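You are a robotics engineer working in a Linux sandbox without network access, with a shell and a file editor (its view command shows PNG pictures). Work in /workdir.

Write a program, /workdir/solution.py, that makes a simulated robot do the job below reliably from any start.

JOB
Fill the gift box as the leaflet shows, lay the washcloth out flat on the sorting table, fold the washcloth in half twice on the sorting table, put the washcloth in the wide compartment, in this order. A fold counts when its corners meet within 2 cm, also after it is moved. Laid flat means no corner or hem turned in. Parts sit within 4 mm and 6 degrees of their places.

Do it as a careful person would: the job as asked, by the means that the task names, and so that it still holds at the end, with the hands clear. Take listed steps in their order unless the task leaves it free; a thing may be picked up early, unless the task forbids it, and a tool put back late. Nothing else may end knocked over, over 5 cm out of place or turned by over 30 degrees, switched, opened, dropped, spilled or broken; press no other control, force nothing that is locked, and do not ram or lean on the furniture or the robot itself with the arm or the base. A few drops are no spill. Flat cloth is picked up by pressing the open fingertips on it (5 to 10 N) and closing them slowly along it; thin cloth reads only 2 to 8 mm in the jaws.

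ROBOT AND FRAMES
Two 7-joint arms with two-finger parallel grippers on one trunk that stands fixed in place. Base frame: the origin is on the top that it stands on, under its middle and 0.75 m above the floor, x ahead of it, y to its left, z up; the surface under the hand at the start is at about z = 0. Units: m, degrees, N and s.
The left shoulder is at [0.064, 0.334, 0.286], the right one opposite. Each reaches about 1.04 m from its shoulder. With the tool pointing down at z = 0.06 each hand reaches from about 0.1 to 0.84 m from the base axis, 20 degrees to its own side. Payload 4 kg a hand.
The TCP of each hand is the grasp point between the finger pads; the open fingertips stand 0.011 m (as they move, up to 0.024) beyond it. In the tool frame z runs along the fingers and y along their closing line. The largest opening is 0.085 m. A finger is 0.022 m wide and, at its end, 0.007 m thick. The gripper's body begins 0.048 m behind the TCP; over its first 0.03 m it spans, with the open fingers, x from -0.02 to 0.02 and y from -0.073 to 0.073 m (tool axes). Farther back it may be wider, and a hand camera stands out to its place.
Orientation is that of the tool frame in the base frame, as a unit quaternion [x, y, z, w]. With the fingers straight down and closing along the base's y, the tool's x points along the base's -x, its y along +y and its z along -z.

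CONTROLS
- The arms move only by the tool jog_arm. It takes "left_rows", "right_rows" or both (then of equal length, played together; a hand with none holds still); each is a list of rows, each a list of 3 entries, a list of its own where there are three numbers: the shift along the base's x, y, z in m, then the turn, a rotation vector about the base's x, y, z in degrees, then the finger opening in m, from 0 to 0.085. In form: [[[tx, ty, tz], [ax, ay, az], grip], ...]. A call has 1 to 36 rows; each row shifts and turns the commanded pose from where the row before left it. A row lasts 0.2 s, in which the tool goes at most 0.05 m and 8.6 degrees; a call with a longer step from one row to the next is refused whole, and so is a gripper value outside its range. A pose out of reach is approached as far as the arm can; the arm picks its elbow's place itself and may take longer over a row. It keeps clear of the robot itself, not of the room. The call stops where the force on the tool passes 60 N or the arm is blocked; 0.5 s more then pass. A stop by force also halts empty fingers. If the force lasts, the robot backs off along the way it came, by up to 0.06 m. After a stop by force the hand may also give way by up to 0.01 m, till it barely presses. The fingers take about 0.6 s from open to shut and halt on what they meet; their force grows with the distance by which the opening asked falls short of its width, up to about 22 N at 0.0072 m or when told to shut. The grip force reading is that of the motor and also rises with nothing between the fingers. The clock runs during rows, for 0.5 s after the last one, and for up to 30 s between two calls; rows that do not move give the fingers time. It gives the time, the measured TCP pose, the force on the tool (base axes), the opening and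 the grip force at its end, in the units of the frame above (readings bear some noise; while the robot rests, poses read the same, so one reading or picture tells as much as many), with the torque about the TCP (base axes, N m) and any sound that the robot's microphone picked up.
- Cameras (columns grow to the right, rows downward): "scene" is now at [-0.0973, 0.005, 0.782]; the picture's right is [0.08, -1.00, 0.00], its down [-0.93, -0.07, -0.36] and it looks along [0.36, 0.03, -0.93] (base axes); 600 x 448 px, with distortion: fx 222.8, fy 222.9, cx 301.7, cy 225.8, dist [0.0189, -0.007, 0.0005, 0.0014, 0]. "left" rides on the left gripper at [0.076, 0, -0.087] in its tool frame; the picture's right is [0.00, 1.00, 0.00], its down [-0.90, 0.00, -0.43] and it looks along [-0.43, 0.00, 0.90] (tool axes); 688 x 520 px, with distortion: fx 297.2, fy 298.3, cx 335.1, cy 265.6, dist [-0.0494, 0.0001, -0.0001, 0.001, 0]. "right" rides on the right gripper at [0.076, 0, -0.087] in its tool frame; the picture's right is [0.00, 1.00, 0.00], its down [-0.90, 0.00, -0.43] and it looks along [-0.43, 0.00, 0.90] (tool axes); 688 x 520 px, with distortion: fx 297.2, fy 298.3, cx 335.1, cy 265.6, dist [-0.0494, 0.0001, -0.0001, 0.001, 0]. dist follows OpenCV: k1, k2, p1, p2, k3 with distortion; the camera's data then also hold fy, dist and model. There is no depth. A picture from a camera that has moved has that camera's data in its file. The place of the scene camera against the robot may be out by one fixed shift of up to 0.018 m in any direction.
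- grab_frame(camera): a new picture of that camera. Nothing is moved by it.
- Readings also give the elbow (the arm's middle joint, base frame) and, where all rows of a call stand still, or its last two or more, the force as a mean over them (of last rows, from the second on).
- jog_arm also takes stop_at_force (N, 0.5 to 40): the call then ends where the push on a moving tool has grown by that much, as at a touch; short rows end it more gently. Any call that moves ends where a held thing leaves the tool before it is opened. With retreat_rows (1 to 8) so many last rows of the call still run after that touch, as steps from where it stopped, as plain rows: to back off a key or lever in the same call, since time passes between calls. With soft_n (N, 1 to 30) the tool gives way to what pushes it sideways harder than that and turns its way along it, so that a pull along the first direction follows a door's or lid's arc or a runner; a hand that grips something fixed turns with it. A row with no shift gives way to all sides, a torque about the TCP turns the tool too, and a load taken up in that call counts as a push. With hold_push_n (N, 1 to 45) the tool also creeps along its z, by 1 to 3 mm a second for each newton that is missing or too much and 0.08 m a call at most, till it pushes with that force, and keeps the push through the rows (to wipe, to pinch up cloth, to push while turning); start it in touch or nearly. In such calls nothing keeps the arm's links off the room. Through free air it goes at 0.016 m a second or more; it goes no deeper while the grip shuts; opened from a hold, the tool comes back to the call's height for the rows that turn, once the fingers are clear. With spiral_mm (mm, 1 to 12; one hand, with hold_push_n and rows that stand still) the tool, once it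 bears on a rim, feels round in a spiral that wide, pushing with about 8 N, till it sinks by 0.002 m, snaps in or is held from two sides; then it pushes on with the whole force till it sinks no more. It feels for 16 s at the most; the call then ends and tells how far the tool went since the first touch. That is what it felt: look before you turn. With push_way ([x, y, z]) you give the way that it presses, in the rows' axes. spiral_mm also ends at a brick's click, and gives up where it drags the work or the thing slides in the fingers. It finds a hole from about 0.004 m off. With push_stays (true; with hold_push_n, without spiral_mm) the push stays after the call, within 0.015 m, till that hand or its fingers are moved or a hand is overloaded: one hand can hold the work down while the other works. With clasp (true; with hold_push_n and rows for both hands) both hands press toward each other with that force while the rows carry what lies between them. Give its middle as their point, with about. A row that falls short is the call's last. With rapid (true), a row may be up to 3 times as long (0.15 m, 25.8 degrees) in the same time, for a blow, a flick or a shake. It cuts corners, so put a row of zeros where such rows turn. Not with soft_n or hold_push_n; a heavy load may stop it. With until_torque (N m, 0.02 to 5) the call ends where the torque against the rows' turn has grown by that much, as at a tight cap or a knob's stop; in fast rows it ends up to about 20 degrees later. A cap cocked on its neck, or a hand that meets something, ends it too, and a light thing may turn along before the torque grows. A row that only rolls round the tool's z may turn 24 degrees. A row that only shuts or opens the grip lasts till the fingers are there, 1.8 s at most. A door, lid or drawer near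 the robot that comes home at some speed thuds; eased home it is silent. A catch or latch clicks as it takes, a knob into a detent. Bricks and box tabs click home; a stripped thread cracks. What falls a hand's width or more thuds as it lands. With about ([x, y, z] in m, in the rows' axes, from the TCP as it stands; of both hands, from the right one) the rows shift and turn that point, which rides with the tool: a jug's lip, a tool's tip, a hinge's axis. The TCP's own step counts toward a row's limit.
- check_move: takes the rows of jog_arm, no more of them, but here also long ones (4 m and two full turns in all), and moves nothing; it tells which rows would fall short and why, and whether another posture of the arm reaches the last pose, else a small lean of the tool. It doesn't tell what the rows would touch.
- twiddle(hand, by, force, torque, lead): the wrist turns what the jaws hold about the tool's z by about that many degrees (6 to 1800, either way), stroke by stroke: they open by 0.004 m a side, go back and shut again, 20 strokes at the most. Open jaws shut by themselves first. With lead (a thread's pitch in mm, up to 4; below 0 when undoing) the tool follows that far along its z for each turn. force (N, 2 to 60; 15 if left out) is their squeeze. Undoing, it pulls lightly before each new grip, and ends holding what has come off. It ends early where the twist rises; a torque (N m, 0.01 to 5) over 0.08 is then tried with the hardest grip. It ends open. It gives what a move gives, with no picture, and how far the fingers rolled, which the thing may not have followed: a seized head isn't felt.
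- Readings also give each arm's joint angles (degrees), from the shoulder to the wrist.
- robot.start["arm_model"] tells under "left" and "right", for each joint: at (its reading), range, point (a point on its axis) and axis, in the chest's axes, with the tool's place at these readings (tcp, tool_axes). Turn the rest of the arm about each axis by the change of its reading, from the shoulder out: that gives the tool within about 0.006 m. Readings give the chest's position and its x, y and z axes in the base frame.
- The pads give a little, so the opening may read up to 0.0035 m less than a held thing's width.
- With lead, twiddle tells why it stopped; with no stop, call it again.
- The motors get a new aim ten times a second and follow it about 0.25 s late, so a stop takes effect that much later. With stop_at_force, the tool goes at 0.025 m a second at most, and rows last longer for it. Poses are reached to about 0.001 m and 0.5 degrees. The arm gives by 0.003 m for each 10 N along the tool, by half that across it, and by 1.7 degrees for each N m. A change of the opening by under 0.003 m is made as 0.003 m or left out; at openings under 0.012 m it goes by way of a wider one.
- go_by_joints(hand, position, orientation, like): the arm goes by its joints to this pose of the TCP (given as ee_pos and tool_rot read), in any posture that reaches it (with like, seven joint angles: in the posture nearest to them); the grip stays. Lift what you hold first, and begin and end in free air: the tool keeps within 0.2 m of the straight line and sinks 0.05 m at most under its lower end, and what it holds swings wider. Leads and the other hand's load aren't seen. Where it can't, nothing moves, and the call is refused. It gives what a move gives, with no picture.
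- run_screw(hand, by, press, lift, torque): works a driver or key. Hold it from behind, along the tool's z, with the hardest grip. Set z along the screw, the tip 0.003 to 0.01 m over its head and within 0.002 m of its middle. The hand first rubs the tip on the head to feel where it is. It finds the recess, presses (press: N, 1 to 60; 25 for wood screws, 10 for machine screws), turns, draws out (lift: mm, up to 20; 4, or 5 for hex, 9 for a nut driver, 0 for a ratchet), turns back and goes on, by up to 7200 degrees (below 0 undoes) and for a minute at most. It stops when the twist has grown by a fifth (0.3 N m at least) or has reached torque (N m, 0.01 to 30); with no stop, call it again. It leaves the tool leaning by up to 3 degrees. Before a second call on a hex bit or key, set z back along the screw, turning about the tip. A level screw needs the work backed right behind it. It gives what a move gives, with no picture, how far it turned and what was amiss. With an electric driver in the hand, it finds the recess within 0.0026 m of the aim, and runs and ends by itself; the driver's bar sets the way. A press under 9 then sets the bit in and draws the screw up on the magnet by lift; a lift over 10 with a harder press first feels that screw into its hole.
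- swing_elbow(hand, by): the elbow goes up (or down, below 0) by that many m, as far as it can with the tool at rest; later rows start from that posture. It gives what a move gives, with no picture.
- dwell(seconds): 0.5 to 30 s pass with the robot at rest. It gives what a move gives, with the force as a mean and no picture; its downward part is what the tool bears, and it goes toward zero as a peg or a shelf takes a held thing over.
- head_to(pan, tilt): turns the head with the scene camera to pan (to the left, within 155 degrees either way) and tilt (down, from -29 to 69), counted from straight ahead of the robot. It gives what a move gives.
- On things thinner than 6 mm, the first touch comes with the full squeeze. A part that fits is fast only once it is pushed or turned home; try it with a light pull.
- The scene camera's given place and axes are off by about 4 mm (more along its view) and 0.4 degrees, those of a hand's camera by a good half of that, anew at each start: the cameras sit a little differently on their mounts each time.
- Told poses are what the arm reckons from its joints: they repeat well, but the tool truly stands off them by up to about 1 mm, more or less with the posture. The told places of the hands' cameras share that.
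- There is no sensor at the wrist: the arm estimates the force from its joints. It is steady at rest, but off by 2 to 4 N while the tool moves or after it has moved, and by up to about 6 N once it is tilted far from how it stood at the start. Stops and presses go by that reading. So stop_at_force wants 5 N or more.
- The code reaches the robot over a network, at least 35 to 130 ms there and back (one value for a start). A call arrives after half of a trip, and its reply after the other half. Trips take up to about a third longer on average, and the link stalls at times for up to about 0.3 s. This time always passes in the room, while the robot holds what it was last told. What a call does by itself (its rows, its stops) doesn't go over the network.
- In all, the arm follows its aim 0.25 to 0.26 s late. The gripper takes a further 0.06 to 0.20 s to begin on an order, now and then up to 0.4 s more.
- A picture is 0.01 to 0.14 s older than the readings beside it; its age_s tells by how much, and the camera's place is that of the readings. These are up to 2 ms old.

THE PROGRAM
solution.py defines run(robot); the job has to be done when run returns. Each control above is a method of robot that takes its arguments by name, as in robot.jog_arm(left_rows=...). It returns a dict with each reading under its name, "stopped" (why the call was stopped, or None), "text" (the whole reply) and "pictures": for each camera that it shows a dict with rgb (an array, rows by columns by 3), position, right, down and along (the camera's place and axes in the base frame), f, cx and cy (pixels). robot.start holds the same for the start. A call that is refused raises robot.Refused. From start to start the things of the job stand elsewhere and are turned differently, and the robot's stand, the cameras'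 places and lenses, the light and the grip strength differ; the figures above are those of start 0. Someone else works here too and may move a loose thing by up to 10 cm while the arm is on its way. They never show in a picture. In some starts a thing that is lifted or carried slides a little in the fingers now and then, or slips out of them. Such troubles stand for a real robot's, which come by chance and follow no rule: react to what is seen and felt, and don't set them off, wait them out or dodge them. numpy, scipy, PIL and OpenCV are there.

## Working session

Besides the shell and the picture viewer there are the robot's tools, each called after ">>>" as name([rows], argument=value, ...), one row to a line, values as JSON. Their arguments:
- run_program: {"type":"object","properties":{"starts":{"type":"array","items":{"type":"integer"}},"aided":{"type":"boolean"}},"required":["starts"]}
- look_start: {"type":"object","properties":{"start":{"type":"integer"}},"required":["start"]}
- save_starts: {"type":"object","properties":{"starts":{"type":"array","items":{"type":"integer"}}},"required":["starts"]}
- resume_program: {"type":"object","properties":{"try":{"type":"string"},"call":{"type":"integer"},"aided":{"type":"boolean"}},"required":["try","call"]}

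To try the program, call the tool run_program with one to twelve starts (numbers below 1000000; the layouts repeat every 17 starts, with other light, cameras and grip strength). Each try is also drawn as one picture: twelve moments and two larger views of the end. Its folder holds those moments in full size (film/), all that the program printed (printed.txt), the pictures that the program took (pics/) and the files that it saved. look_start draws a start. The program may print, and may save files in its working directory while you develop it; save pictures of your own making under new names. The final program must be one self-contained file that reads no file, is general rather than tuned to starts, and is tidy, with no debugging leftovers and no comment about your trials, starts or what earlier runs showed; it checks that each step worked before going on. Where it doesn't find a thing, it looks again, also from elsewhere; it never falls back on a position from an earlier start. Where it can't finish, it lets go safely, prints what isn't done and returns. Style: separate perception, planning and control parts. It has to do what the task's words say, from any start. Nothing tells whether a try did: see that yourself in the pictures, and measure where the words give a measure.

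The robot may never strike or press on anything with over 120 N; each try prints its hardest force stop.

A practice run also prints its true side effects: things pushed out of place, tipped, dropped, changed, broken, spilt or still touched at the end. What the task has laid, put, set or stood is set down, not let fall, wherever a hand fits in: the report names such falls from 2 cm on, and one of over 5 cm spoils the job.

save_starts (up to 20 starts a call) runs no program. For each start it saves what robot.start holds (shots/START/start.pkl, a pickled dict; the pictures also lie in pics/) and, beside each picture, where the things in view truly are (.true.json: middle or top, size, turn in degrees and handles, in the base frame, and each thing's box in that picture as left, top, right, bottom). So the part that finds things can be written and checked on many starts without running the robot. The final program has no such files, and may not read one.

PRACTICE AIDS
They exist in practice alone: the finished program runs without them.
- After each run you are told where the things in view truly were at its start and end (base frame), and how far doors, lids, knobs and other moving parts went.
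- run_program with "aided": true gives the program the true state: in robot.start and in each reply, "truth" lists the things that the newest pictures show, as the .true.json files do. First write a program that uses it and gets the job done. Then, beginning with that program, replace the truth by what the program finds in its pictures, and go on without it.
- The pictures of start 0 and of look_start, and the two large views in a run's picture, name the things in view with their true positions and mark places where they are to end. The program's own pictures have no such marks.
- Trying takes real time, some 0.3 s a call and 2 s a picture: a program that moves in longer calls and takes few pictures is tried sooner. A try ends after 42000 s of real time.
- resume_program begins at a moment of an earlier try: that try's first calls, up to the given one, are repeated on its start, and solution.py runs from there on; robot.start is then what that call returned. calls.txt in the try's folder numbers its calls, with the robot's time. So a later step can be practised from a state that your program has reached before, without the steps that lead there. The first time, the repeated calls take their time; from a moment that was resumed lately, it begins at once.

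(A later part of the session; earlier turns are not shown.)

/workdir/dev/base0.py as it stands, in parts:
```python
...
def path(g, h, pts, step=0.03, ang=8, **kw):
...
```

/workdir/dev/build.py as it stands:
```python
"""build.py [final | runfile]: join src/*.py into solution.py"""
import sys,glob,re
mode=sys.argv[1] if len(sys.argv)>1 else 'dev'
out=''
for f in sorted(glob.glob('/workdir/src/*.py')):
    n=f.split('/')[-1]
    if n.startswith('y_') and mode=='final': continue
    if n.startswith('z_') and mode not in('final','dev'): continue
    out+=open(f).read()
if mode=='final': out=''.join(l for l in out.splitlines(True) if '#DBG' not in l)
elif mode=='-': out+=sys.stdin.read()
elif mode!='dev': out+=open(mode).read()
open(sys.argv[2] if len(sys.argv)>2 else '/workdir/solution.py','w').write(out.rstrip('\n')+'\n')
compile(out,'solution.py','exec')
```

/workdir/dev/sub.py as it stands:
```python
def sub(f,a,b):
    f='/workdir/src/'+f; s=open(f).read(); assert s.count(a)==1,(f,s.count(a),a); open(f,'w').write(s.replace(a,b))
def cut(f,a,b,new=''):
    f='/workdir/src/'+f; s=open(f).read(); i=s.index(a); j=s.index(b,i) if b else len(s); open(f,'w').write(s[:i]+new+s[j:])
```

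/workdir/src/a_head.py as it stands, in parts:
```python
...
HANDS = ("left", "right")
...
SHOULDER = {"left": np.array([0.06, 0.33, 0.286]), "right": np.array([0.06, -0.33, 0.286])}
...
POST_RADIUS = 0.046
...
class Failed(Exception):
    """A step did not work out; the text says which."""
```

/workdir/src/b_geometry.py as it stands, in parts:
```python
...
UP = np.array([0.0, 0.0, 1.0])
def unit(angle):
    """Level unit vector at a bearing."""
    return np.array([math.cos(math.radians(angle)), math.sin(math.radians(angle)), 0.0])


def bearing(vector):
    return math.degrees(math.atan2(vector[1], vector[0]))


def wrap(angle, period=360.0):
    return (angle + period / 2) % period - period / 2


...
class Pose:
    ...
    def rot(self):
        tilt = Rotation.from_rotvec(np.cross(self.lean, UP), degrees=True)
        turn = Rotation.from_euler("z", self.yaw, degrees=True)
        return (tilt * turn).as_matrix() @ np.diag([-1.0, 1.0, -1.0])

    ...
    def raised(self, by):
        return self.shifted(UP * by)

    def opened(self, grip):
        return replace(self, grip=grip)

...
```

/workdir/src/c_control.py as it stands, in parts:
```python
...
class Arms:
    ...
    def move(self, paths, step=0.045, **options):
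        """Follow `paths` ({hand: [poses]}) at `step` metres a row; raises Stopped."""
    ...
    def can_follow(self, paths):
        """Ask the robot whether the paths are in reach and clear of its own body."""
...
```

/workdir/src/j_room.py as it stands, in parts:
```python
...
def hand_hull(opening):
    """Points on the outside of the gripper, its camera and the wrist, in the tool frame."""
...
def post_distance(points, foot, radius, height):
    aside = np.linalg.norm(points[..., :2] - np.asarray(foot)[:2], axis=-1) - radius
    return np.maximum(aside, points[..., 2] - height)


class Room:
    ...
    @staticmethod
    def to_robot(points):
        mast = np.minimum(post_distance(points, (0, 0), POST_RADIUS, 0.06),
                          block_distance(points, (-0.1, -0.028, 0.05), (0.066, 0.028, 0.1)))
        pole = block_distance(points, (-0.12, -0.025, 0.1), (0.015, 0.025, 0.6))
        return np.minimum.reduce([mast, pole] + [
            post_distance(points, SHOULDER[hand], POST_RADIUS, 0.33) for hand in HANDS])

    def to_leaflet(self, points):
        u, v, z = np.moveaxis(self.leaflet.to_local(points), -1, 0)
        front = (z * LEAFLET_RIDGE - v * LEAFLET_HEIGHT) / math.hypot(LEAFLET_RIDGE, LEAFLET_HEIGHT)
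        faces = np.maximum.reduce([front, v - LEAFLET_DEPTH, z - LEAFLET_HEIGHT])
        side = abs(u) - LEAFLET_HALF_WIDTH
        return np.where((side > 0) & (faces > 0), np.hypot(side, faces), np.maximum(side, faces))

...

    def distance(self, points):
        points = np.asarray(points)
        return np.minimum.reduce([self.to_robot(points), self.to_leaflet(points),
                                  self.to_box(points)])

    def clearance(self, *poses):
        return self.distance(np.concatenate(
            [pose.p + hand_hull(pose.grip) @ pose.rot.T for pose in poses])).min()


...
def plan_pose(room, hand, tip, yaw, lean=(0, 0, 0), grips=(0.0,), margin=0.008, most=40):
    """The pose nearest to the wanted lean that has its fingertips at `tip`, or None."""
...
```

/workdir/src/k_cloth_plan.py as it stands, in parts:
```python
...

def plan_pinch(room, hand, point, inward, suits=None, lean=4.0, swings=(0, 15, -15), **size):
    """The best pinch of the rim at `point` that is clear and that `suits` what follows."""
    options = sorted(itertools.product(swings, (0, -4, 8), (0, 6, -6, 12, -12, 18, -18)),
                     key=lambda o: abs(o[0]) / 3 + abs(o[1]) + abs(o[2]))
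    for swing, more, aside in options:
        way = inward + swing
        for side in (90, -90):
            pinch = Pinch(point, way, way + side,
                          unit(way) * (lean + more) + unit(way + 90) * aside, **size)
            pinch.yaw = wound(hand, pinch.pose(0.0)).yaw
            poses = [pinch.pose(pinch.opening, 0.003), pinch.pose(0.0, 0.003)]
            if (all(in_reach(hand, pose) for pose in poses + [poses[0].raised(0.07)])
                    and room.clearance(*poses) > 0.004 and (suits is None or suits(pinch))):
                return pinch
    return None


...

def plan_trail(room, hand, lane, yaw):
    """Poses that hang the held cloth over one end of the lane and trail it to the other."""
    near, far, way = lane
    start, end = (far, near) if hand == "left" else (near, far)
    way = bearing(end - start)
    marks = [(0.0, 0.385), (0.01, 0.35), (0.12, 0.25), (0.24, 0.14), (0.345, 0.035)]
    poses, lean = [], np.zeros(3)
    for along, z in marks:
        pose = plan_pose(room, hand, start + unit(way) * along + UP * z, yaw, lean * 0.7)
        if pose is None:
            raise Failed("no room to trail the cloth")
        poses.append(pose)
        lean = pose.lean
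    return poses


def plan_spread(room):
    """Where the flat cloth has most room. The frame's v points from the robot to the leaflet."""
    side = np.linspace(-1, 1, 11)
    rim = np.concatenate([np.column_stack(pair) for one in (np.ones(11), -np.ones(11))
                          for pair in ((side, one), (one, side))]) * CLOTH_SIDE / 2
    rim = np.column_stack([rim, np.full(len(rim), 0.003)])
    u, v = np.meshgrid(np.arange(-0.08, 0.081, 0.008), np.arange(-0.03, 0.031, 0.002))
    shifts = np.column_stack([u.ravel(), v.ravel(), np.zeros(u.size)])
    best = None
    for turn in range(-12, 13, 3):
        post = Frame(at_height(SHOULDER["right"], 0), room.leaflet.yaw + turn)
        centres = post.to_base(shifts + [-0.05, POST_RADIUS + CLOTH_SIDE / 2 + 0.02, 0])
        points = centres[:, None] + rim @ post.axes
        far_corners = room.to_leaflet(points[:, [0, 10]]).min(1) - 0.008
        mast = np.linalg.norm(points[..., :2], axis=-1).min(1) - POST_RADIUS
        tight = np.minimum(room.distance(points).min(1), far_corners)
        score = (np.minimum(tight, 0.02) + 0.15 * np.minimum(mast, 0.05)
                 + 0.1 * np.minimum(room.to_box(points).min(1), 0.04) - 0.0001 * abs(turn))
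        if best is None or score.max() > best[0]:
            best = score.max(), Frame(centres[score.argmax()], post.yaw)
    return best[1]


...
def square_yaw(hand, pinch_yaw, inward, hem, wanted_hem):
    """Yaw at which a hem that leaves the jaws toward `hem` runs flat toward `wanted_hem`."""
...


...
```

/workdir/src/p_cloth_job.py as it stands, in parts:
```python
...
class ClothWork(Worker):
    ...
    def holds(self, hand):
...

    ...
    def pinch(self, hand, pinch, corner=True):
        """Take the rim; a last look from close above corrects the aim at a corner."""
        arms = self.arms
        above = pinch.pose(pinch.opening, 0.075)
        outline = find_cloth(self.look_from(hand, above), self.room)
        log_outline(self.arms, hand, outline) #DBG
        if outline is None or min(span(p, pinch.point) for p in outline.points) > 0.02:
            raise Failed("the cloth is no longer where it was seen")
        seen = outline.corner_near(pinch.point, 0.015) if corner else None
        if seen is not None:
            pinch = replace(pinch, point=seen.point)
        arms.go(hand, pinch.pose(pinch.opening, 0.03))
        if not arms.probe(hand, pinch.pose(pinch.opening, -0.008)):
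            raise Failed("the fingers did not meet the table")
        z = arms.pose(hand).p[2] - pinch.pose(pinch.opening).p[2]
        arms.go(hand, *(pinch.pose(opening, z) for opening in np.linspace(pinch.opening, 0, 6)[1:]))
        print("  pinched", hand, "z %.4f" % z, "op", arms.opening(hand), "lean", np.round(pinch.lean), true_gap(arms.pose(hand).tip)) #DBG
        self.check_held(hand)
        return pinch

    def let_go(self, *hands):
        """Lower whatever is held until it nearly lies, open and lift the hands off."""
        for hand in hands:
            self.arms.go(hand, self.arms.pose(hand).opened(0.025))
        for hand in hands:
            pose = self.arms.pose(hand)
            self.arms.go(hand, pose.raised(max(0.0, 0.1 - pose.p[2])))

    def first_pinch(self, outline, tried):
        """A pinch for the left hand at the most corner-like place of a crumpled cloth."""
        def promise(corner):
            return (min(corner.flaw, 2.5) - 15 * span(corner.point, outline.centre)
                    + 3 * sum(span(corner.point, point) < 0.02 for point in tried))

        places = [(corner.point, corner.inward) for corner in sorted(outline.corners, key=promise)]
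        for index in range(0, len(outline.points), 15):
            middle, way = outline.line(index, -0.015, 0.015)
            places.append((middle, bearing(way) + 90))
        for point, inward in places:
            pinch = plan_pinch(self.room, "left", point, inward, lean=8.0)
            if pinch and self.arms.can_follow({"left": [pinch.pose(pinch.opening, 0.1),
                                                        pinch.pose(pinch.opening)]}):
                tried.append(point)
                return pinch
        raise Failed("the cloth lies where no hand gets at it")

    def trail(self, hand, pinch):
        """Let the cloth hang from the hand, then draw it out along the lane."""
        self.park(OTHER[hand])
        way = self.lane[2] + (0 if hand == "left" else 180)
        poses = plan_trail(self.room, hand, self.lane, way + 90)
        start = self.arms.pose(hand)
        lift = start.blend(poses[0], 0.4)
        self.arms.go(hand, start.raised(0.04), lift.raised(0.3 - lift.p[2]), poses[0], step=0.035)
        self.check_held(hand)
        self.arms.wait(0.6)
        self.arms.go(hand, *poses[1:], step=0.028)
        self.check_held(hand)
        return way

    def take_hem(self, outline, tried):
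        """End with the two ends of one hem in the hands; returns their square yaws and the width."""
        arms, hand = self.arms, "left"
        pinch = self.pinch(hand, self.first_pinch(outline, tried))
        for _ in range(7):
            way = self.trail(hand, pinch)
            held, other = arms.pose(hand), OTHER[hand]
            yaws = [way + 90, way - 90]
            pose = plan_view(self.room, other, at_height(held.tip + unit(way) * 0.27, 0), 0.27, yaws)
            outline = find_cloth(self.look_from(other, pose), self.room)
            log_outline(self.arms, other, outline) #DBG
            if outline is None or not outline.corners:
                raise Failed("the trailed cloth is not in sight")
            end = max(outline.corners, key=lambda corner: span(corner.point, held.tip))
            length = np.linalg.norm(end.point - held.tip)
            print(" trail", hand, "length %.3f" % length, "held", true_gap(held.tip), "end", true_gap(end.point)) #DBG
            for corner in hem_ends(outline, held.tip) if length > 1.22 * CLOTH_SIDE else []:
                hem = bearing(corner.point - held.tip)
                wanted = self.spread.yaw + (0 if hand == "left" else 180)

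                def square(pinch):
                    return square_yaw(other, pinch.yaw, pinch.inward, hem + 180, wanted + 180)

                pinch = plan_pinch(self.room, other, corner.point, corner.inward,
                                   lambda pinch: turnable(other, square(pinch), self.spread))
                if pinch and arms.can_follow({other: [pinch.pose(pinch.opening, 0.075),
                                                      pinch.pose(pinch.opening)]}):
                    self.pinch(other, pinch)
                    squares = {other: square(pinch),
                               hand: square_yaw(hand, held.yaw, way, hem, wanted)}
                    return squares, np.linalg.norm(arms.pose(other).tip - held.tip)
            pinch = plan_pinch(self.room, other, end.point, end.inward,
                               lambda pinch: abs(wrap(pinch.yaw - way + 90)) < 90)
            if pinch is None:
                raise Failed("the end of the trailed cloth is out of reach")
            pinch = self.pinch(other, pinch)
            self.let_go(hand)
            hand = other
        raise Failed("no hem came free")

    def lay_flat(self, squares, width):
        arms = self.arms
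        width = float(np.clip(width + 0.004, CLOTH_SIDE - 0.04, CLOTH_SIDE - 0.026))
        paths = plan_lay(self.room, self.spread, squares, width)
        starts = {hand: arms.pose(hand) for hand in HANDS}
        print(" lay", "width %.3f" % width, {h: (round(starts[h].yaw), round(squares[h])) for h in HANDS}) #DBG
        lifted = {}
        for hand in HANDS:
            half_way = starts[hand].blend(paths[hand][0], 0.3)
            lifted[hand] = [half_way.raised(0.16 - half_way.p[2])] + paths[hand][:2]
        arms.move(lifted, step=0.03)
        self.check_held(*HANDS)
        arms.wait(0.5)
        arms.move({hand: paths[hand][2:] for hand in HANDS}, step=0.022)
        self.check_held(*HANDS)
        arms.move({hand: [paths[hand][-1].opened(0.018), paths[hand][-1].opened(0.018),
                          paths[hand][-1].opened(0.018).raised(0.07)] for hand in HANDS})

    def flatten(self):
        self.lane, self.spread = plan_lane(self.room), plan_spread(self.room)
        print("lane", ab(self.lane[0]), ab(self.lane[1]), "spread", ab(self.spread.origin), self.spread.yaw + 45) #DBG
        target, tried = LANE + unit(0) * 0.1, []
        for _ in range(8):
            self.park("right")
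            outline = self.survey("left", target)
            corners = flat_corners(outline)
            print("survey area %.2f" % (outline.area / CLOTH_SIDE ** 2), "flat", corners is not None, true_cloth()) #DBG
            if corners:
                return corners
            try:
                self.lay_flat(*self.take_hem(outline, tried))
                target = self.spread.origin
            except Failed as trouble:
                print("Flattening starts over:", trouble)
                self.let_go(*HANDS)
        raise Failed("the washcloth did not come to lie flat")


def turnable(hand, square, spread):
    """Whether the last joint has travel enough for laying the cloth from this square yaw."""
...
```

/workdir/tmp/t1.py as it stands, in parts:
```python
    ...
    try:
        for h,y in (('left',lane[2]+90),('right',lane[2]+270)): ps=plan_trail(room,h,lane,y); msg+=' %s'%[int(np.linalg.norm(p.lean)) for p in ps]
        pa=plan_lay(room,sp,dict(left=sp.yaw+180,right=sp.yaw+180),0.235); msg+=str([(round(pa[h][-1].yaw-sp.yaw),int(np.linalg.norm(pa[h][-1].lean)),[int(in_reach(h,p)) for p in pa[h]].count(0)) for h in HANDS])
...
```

```bash
cd /workdir; cat runs/025_start7/log.txt | sed 's/np.float64//g; s/^\[0\] //; s/the arm would meet//' | cut -c1-120
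```

```text
right elbow [0.376, -0.187, 0.695]
left->post z 0.03 cam toward 0.146 ((0.005), (0.14))  the robot's body
left->post z 0.03 cam side 0.116 ((0.003), (0.08))  the robot's body
left->post z 0.03 cam away 0.104 ((0.006), (0.15))  the other arm
left->post z 0.15 cam toward 0.152 ((0.01), (0.26))  the other arm
left->post z 0.15 cam side 0.116 ((0.003), (0.2))  the other arm
left->post z 0.15 cam away 0.11 ((0.012), (0.27))  the other arm
left->post z 0.3 cam toward 0.092 ((-0.032), (0.47))  the other arm
left->post z 0.3 cam side 0.104 ((-0.009), (0.36))  the other arm
left->post z 0.3 cam away None None ok
right elbow [0.58, -0.218, 0.575]
left->post z 0.03 cam toward 0.146 ((0.005), (0.14))  the robot's body
left->post z 0.03 cam side 0.116 ((0.003), (0.08))  the robot's body
left->post z 0.03 cam away 0.104 ((0.006), (0.15))  the other arm
left->post z 0.15 cam toward 0.152 ((0.01), (0.26))  the other arm
left->post z 0.15 cam side 0.116 ((0.003), (0.2))  the other arm
left->post z 0.15 cam away 0.11 ((0.012), (0.27))  the other arm
left->post z 0.3 cam toward None None ok
left->post z 0.3 cam side 0.098 ((-0.015), (0.36))  the other arm
left->post z 0.3 cam away None None ok
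left->mast z 0.03 way 0 dy 0 0.086 -0.008  the robot's body
left->mast z 0.03 way 0 dy 90 0.092 -0.024  the robot's body
left->mast z 0.03 way 0 dy 180 0.068 -0.006  the robot's body
left->mast z 0.03 way -45 dy 0 0.098 -0.012  the robot's body
left->mast z 0.03 way -45 dy 90 0.086 -0.014  the robot's body
left->mast z 0.03 way -45 dy 180 0.068 -0.012  the robot's body
left->mast z 0.03 way -90 dy 0 0.104 -0.019  the robot's body
left->mast z 0.03 way -90 dy 90 0.086 -0.012  the robot's body
left->mast z 0.03 way -90 dy 180 0.2 -0.001  the robot's body EARLY
left->mast z 0.12 way 0 dy 0 0.062 -0.018  the robot's body
left->mast z 0.12 way 0 dy 90 0.056 -0.025  the robot's body
left->mast z 0.12 way 0 dy 180 None None ok
left->mast z 0.12 way -45 dy 0 0.086 -0.02  the robot's body
left->mast z 0.12 way -45 dy 90 0.062 -0.022  the robot's body
left->mast z 0.12 way -45 dy 180 None None ok
left->mast z 0.12 way -90 dy 0 0.104 -0.019  the robot's body
left->mast z 0.12 way -90 dy 90 0.08 -0.015  the robot's body
left->mast z 0.12 way -90 dy 180 0.2 -0.001  the other arm EARLY
right->own z 0.03 lean 10 135 0.173 ((0.068), (0.1)) False joint 4 at its end (1 is at the shoulder)
right->own z 0.03 lean 10 225 0.173 ((0.084), (0.12)) False joint 4 at its end (1 is at the shoulder)
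right->own z 0.03 lean 20 135 0.124 ((0.032), (0.11)) False joint 4 at its end (1 is at the shoulder)
right->own z 0.03 lean 20 225 0.124 ((0.051), (0.13)) False joint 4 at its end (1 is at the shoulder)
right->own z 0.03 lean 30 135 0.082 ((0.003), (0.02)) False  the robot's body
right->own z 0.03 lean 30 225 None None None ok
right->own z 0.15 lean 10 135 0.103 ((-0.001), (0.22)) False joint 4 at its end (1 is at the shoulder)
right->own z 0.15 lean 10 225 0.103 ((0.014), (0.24)) False joint 4 at its end (1 is at the shoulder)
right->own z 0.15 lean 20 135 0.089 ((-0.003), (0.23)) False  the robot's body
right->own z 0.15 lean 20 225 None None None ok
right->own z 0.15 lean 30 135 0.082 ((0.003), (0.14)) True  the robot's body
right->own z 0.15 lean 30 225 None None None ok
```

```bash
cd /workdir; python3 - <<'E'
import sys; sys.path.insert(0,'dev')
from sub import *
sub('j_room.py','''    def to_robot(points):''','''    def to_robot(points, reserve):''')
sub('j_room.py','''post_distance(points, SHOULDER[hand], POST_RADIUS, 0.33) for hand in HANDS])''','''post_distance(points, SHOULDER[hand], POST_RADIUS, 0.33) - reserve for hand in HANDS])''')
sub('j_room.py','''    def distance(self, points):
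        points = np.asarray(points)
        return np.minimum.reduce([self.to_robot(points), self.to_leaflet(points),''','''    def distance(self, points, reserve=0.0):
        points = np.asarray(points)
        return np.minimum.reduce([self.to_robot(points, reserve), self.to_leaflet(points),''')
sub('j_room.py','''        return self.distance(np.concatenate(
            [pose.p + hand_hull(pose.grip) @ pose.rot.T for pose in poses])).min()''','''        """Least room around the hand; the robot keeps a reserve of its own from its posts."""
        hulls = [pose.p + hand_hull(pose.grip) @ pose.rot.T for pose in poses]
        return self.distance(np.concatenate(hulls), reserve=0.013).min()''')
sub('k_cloth_plan.py','lean=4.0, swings','lean=2.0, swings')
sub('k_cloth_plan.py','(0, -4, 8), (0, 6, -6, 12, -12, 18, -18))','(0, -3, 4), (0, 5, -5, 10, -10, 15, -15))')
cut('k_cloth_plan.py','def plan_trail','def plan_spread','''def plan_trail(room, hand, lane):
    """Poses that hang the held cloth over one end of the lane and trail it to the other."""
    near, far, way = lane
    start, end = (far, near) if hand == "left" else (near, far)
    yaws = (way + 265, way + 245) if hand == "left" else (way + 270, way + 270)
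    marks = [(0.0, 0.385), (0.01, 0.35), (0.12, 0.25), (0.18, 0.195), (0.24, 0.14), (0.345, 0.035)]
    poses, lean = [], np.zeros(3)
    for along, z in marks:
        tip = start + unit(bearing(end - start)) * along + UP * z
        pose = plan_pose(room, hand, tip, np.interp(along, (0, 0.345), yaws), lean * 0.7)
        if pose is None:
            raise Failed("no room to trail the cloth")
        poses.append(pose)
        lean = pose.lean
    return poses


''')
sub('p_cloth_job.py','plan_trail(self.room, hand, self.lane, way + 90)','plan_trail(self.room, hand, self.lane)')
sub('p_cloth_job.py','point, inward, lean=8.0)','point, inward, lambda pinch: pinch.yaw > 110)')
sub('p_cloth_job.py','''        z = arms.pose(hand).p[2] - pinch.pose(pinch.opening).p[2]
''','''        z = arms.pose(hand).p[2] - pinch.pose(pinch.opening).p[2] - 0.0012
''')
sub('p_cloth_job.py','lambda pinch: abs(wrap(pinch.yaw - way + 90)) < 90)','lambda pinch: abs(pinch.yaw - self.lane[2] - 265) < 90)')
sub('p_cloth_job.py','''                pinch = plan_pinch(self.room, other, corner.point, corner.inward,
                                   lambda pinch: turnable(other, square(pinch), self.spread))
''','''                if not turnable(hand, square_yaw(hand, held.yaw, exit_way, hem, wanted), self.spread):
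                    continue
                pinch = plan_pinch(self.room, other, corner.point, corner.inward,
                                   lambda pinch: turnable(other, square(pinch), self.spread))
''')
sub('p_cloth_job.py','square_yaw(hand, held.yaw, way, hem, wanted)}','square_yaw(hand, held.yaw, exit_way, hem, wanted)}')
sub('p_cloth_job.py','''            yaws = [way + 90, way - 90]
''','''            exit_way = way + wrap(held.yaw + 90 - way, 180)
            yaws = [self.lane[2] + 270, self.lane[2] + 90]
''')
cut('p_cloth_job.py','    def let_go','    def first_pinch','''    def let_go(self, *hands, opening=0.025):
        """Open the hands where they are and lift them off."""
        poses = {hand: self.arms.pose(hand).opened(opening) for hand in hands}
        self.arms.move({hand: [pose, pose, pose.raised(max(0.0, 0.1 - pose.p[2]))]
                        for hand, pose in poses.items()})

    def give_up_hold(self):
        """Lower what the hands still hold into the middle of the lane and let go of it."""
        near, far, way = self.lane
        paths = {}
        holding = [hand for hand in HANDS if self.holds(hand)]
        for hand in holding:
            pose = self.arms.pose(hand)
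            tip = (near + far) / 2 + unit(way) * (0.07 if hand == "right" else 0.03 - 0.1 * (len(holding) - 1))
            low = plan_pose(self.room, hand, tip + UP * 0.04, pose.yaw, grips=(0.025,))
            if low is not None and pose.p[2] > 0.08:
                paths[hand] = [low.raised(pose.p[2] - low.p[2]), low]
        if paths and self.arms.can_follow(paths):
            self.arms.move(paths, step=0.03)
        self.let_go(*HANDS)

''')
sub('p_cloth_job.py','''                self.let_go(*HANDS)
        raise''','''                self.give_up_hold()
        raise''')
sub('p_cloth_job.py','''        arms.move({hand: [paths[hand][-1].opened(0.018), paths[hand][-1].opened(0.018),
                          paths[hand][-1].opened(0.018).raised(0.07)] for hand in HANDS})''','''        self.let_go(*HANDS, opening=0.018)''')
E
sed -i "s/for h,y in (('left',lane\[2\]+90),('right',lane\[2\]+270)): ps=plan_trail(room,h,lane,y)/for h in HANDS: ps=plan_trail(room,h,lane)/" tmp/t1.py
python3 dev/build.py dev/run_flat.py; python3 tmp/t1.py | head -6;  python3 dev/mock.py 0 | tail -3 | cut -c1-150
```

```text
0 [0.099, -0.127] [0.371, 0.093] [0.236, -0.012] 7.0 0.1s  [5, 3, 2, 1, 1, 0] [0, 0, 0, 0, 0, 0][(225, 5, 0), (135, 5, 0)]
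1 [0.103, -0.124] [0.375, 0.096] [0.236, 0.009] -3.0 0.1s  [5, 3, 2, 1, 1, 0] [0, 0, 0, 0, 0, 0][(225, 5, 0), (135, 5, 0)]
2 [0.083, -0.131] [0.377, 0.06] [0.235, 0.006] -15.0 0.1s  [5, 3, 2, 1, 1, 0] [0, 0, 0, 0, 0, 0][(225, 2, 0), (135, 5, 0)]
3 [0.09, -0.139] [0.35, 0.095] [0.217, 0.013] -9.0 0.1s  [0, 0, 0, 0, 0, 0] [0, 0, 0, 0, 0, 0][(225, 5, 0), (135, 5, 0)]
4 [0.071, -0.156] [0.331, 0.079] [0.225, 0.011] -14.0 0.1s  [0, 0, 0, 0, 0, 0] [0, 0, 0, 0, 0, 0][(225, 2, 0), (135, 5, 0)]
5 [0.103, -0.124] [0.375, 0.096] [0.228, -0.007] 14.0 0.1s  [5, 3, 2, 1, 1, 0] [0, 0, 0, 0, 0, 0][(225, 4, 0), (135, 5, 0)]
[4]  lay width 0.238 {'left': (239, 142), 'right': (208, 142)}
[5] survey area 1.00 flat True ('open 0.28 top 0.062', [[0.223, -0.052, 0.003], [0.118, -0.002, 0.005], [0.138, -0.105, 0.03], [0.254, -0.124, 0.003]]
```

>>> run_program(starts=[0,3], aided=true)

```text
start 0: the program ran to its end; ended at 141 s after 64 calls; force stops 0; side effects: none; picture: runs/026_start0/film.png
truly, at the start (base frame, m): long strip middle [0.566, -0.481, 0.028], turned -45.0 degrees; short strip middle [0.495, -0.552, 0.028], turned -45.0 degrees; short strip middle [0.53, -0.516, 0.028], turned -45.0 degrees; pink jar middle [0.453, -0.598, 0.04], turned -7.0 degrees; yellow jar middle [0.417, -0.744, 0.037], turned 25.0 degrees; green jar middle [0.4, -0.544, 0.04], turned -32.0 degrees; purple jar middle [0.346, -0.598, 0.04], turned -107.0 degrees; orange jar middle [0.539, -0.68, 0.037], turned 95.0 degrees; blue jar middle [0.4, -0.651, 0.04], turned -82.0 degrees; washcloth middle [0.089, -0.157, 0.021], its own corners [[0.121, -0.195, 0.003], [0.082, -0.085, 0.005], [0.023, -0.172, 0.03], [0.092, -0.267, 0.003]], 28% lying open; sorting table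 top [0.362, -0.189, 0.0], turned -45.0 degrees; wide compartment top [0.365, -0.381, 0.01], turned -45.0 degrees; gift leaflet middle [0.389, -0.051, 0.133], turned -35.0 degrees; gift board middle [0.407, -0.499, 0.01], turned -45.0 degrees; gift box middle [0.327, -0.419, 0.031], turned -45.0 degrees; teal t-shirt middle [0.606, -0.788, 0.037], its own corners (two of the hem, then the upper outer ends) [[0.662, -0.845, 0.002], [0.602, -0.801, 0.001], [0.638, -0.688, 0.001], [0.586, -0.885, 0.001]], the middle of its top edge [0.556, -0.72, 0.005], 19% lying open
truly, at the end (base frame, m): long strip middle [0.566, -0.481, 0.028], turned -45.0 degrees; short strip middle [0.495, -0.552, 0.028], turned -45.0 degrees; short strip middle [0.53, -0.516, 0.028], turned -45.0 degrees; pink jar middle [0.453, -0.598, 0.04], turned -7.0 degrees; yellow jar middle [0.417, -0.744, 0.037], turned 25.0 degrees; green jar middle [0.4, -0.544, 0.04], turned -32.0 degrees; purple jar middle [0.346, -0.598, 0.04], turned -107.0 degrees; orange jar middle [0.539, -0.68, 0.037], turned 95.0 degrees; blue jar middle [0.4, -0.651, 0.04], turned -82.0 degrees; washcloth middle [0.162, -0.175, 0.005], its own corners [[0.338, -0.157, 0.012], [0.15, 0.002, 0.018], [-0.024, -0.186, 0.003], [0.179, -0.361, 0.009]], 97% lying open; sorting table top [0.362, -0.189, 0.0], turned -45.0 degrees; wide compartment top [0.365, -0.381, 0.01], turned -45.0 degrees; gift board middle [0.407, -0.499, 0.01], turned -45.0 degrees; gift box middle [0.327, -0.419, 0.031], turned -45.0 degrees; gift leaflet middle [0.389, -0.051, 0.133], turned -35.0 degrees; teal t-shirt middle [0.606, -0.788, 0.037], its own corners (two of the hem, then the upper outer ends) [[0.662, -0.845, 0.002], [0.602, -0.801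, 0.001], [0.638, -0.688, 0.001], [0.586, -0.885, 0.001]], the middle of its top edge [0.556, -0.72, 0.005], 19% lying open

start 3: the program ran to its end; ended at 263 s after 127 calls; force stops 0; side effects: none; picture: runs/026_start3/film.png
truly, at the start (base frame, m): long strip middle [0.495, -0.481, 0.028], turned -45.0 degrees; short strip middle [0.424, -0.551, 0.028], turned -45.0 degrees; short strip middle [0.46, -0.516, 0.028], turned -45.0 degrees; pink jar middle [0.383, -0.597, 0.04], turned -7.0 degrees; yellow jar middle [0.367, -0.757, 0.038], turned -60.0 degrees; green jar middle [0.33, -0.544, 0.04], turned -32.0 degrees; purple jar middle [0.276, -0.598, 0.04], turned -107.0 degrees; orange jar middle [0.436, -0.65, 0.04], turned 18.0 degrees; blue jar middle [0.329, -0.651, 0.04], turned -82.0 degrees; washcloth middle [-0.035, -0.178, 0.021], its own corners [[0.001, -0.212, 0.003], [-0.044, -0.108, 0.005], [-0.097, -0.195, 0.03], [-0.029, -0.287, 0.003]], 28% lying open; sorting table top [0.292, -0.189, 0.0], turned -45.0 degrees; wide compartment top [0.295, -0.381, 0.01], turned -45.0 degrees; gift leaflet middle [0.433, -0.083, 0.133], turned -54.0 degrees; teal t-shirt middle [0.536, -0.788, 0.037], its own corners (two of the hem, then the upper outer ends) [[0.592, -0.845, 0.002], [0.532, -0.801, 0.001], [0.567, -0.688, 0.001], [0.515, -0.885, 0.001]], the middle of its top edge [0.486, -0.72, 0.005], 19% lying open; gift board middle [0.336, -0.498, 0.01], turned -45.0 degrees; gift box middle [0.257, -0.419, 0.031], turned -45.0 degrees
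truly, at the end (base frame, m): long strip middle [0.495, -0.481, 0.028], turned -45.0 degrees; short strip middle [0.424, -0.551, 0.028], turned -45.0 degrees; short strip middle [0.46, -0.516, 0.028], turned -45.0 degrees; pink jar middle [0.383, -0.597, 0.04], turned -7.0 degrees; yellow jar middle [0.367, -0.757, 0.038], turned -60.0 degrees; green jar middle [0.33, -0.544, 0.04], turned -32.0 degrees; purple jar middle [0.276, -0.598, 0.04], turned -107.0 degrees; orange jar middle [0.436, -0.65, 0.04], turned 18.0 degrees; blue jar middle [0.329, -0.651, 0.04], turned -82.0 degrees; washcloth middle [0.306, -0.169, 0.019], its own corners [[0.178, -0.179, 0.003], [0.387, -0.179, 0.017], [0.384, -0.128, 0.067], [0.379, -0.129, 0.056]], 27% lying open; sorting table top [0.292, -0.189, 0.0], turned -45.0 degrees; wide compartment top [0.295, -0.381, 0.01], turned -45.0 degrees; gift board middle [0.336, -0.498, 0.01], turned -45.0 degrees; gift box middle [0.257, -0.419, 0.031], turned -45.0 degrees; gift leaflet middle [0.433, -0.083, 0.133], turned -54.0 degrees; teal t-shirt middle [0.536, -0.788, 0.037], its own corners (two of the hem, then the upper outer ends) [[0.592, -0.845, 0.002], [0.532, -0.801, 0.001], [0.567, -0.688, 0.001], [0.515, -0.885, 0.001]], the middle of its top edge [0.486, -0.72, 0.005], 19% lying open
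```

```bash
cd /workdir; for d in runs/026*; do echo $d; grep -v ' side ' $d/log.txt | cut -c1-170 | head -40; done
```

```text
runs/026_start0
[0] lane [0.099, -0.127, 0.0] [0.371, 0.093, 0.0] spread [0.236, -0.012, 0.0] 7.0
[1] survey area 0.30 flat False ('open 0.28 top 0.062', [[0.223, -0.052, 0.003], [0.118, -0.002, 0.005], [0.138, -0.105, 0.03], [0.254, -0.124, 0.003]])
[2]   pinched left z 0.0123 op 0.0029 lean [-1. -1.  0.] c1:8mm
[2]    jog left t 23.5 [0.36, 0.088, 0.4] goal [0.37, 0.092, 0.409] yaw 254/259 F [ 0.2  1.  -1.1] op 0.0 stopped in row 20 (left hand): the held thing left the tool; the
[2] Flattening starts over: stopped in row 20 (left hand): the held thing left the tool; the commanded pose is now the measured one
[4] survey area 0.22 flat False ('open 0.22 top 0.086', [[0.342, 0.1, 0.002], [0.237, 0.108, 0.006], [0.294, 0.141, 0.023], [0.38, 0.051, 0.003]])
[5]   pinched left z 0.0056 op 0.0029 lean [9. 4. 0.] c1:23mm
[6]  trail left length 0.310 held c1:5mm end c3:2mm
[7]   pinched right z 0.0042 op 0.0029 lean [-6.  2.  0.] c3:22mm
[8]  trail right length 0.287 held c3:1mm end c1:2mm
[9]   pinched left z 0.0040 op 0.0024 lean [ 2. -1.  0.] c1:21mm
[10]  trail left length 0.340 held c1:9mm end c3:3mm
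[11]   pinched right z 0.0035 op 0.0024 lean [-1. -2.  0.] c0:22mm
[11]  lay width 0.232 {'left': (239, 142), 'right': (337, 322)}
[12] survey area 1.00 flat True ('open 0.97 top 0.021', [[0.35, 0.128, 0.012], [0.105, 0.107, 0.018], [0.115, -0.148, 0.003], [0.382, -0.129, 0.009]])
runs/026_start3
[0] lane [0.09, -0.139, 0.0] [0.35, 0.095, 0.0] spread [0.217, 0.013, 0.0] -9.0
[2] survey area 0.29 flat False ('open 0.28 top 0.062', [[0.151, -0.149, 0.003], [0.045, -0.107, 0.005], [0.069, -0.206, 0.03], [0.182, -0.223, 0.003]])
[3]   pinched left z 0.0104 op 0.0 lean [-2. -1.  0.] c1:13mm
[3] Flattening starts over: the cloth slipped out of the fingers
[5] survey area 0.31 flat False ('open 0.31 top 0.063', [[0.151, -0.149, 0.003], [0.045, -0.124, 0.007], [0.065, -0.206, 0.023], [0.182, -0.225, 0.003]])
[6]   pinched left z 0.0208 op 0.0056 lean [-2.  1.  0.] c0:31mm
[7]  trail left length 0.271 held c0:87mm end c2:2mm
[8]   pinched right z 0.0035 op 0.0024 lean [-2. -0.  0.] c2:21mm
[8]    jog left t 67.8 [-0.005, 0.267, 0.366] goal [-0.014, 0.297, 0.36] yaw 129/120 F [ 0.2 -0.7 -1.4] op 0.0851 stopped in row 23 (left hand): the arm was blocked (uppe
[8] Flattening starts over: stopped in row 23 (left hand): the arm was blocked (upper arm on something outside); the commanded pose is now the measured one
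[10] survey area 0.35 flat False ('open 0.35 top 0.064', [[0.164, -0.19, 0.026], [0.234, -0.047, 0.004], [0.247, 0.074, 0.009], [0.211, -0.083, 0.003]])
[11]   pinched left z 0.0042 op 0.0029 lean [-2. -0.  0.] c2:26mm
[12]  trail left length 0.359 held c2:1mm end c0:5mm
[13]   pinched right z 0.0032 op 0.0024 lean [-2.  0.  0.] c0:20mm
[13]    jog left t 116.4 [-0.0, 0.245, 0.368] goal [-0.014, 0.297, 0.36] yaw 135/120 F [-1.4  0.3 -0.1] op 0.0851 stopped in row 23 (left hand): the arm was blocked (uppe
[13] Flattening starts over: stopped in row 23 (left hand): the arm was blocked (upper arm on something outside); the commanded pose is now the measured one
[14] survey area 0.44 flat False ('open 0.44 top 0.033', [[0.379, 0.065, 0.008], [0.179, 0.036, 0.007], [0.07, -0.135, 0.006], [0.218, -0.062, 0.003]])
[15]   pinched left z 0.0031 op 0.0024 lean [-2.  1.  0.] c0:25mm
[16]  trail left length 0.331 held c0:1mm end c2:4mm
[16] Flattening starts over: the end of the trailed cloth is out of reach
[17] survey area 0.50 flat False ('open 0.50 top 0.040', [[0.084, -0.159, 0.003], [0.225, -0.066, 0.003], [0.375, 0.026, 0.003], [0.181, -0.049, 0.003]])
[18]   pinched left z 0.0039 op 0.0 lean [-1.  0.  0.] c0:22mm
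[18] Flattening starts over: the cloth slipped out of the fingers
[19] survey area 0.50 flat False ('open 0.49 top 0.040', [[0.09, -0.158, 0.003], [0.225, -0.066, 0.003], [0.375, 0.027, 0.003], [0.181, -0.049, 0.003]])
[20]   pinched left z 0.0029 op 0.0051 lean [-1. -2.  0.] c2:68mm
[21]  trail left length 0.238 held c2:58mm end c1:1mm
[22]   pinched right z 0.0063 op 0.0024 lean [ -1. -12.   0.] c1:21mm
[22]    jog left t 218.7 [-0.002, 0.252, 0.367] goal [-0.014, 0.297, 0.36] yaw 134/120 F [-0.7 -0.3 -2.2] op 0.0851 stopped in row 23 (left hand): the arm was blocked (up
[22] Flattening starts over: stopped in row 23 (left hand): the arm was blocked (upper arm on something outside); the commanded pose is now the measured one
[23] survey area 0.39 flat False ('open 0.39 top 0.047', [[0.252, -0.016, 0.003], [0.263, 0.021, 0.014], [0.064, -0.094, 0.003], [0.165, -0.055, 0.019]])
[24]   pinched left z 0.0037 op 0.0016 lean [ 1. -2.  0.] c2:22mm
[24]    jog left t 242.2 [0.282, 0.045, 0.362] goal [0.35, 0.095, 0.409] yaw 246/262 F [-1.4  0.1 -1. ] op 0.0 stopped in row 15 (left hand): the held thing left the tool
[24] Flattening starts over: stopped in row 15 (left hand): the held thing left the tool; the commanded pose is now the measured one
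[25] survey area 0.33 flat False ('open 0.33 top 0.053', [[0.251, -0.015, 0.003], [0.221, 0.082, 0.003], [0.281, 0.131, 0.004], [0.191, 0.065, 0.005]])
[26]   pinched left z 0.0033 op 0.0024 lean [-2. -1.  0.] c2:20mm
[26]    jog left t 261.4 [0.342, 0.097, 0.39] goal [0.35, 0.095, 0.409] yaw 247/262 F [-1.3  0.2 -0.4] op 0.0 stopped in row 19 (left hand): the held thing left the tool;
[26] Flattening starts over: stopped in row 19 (left hand): the held thing left the tool; the commanded pose is now the measured one
[26] FAILED the washcloth did not come to lie flat
```

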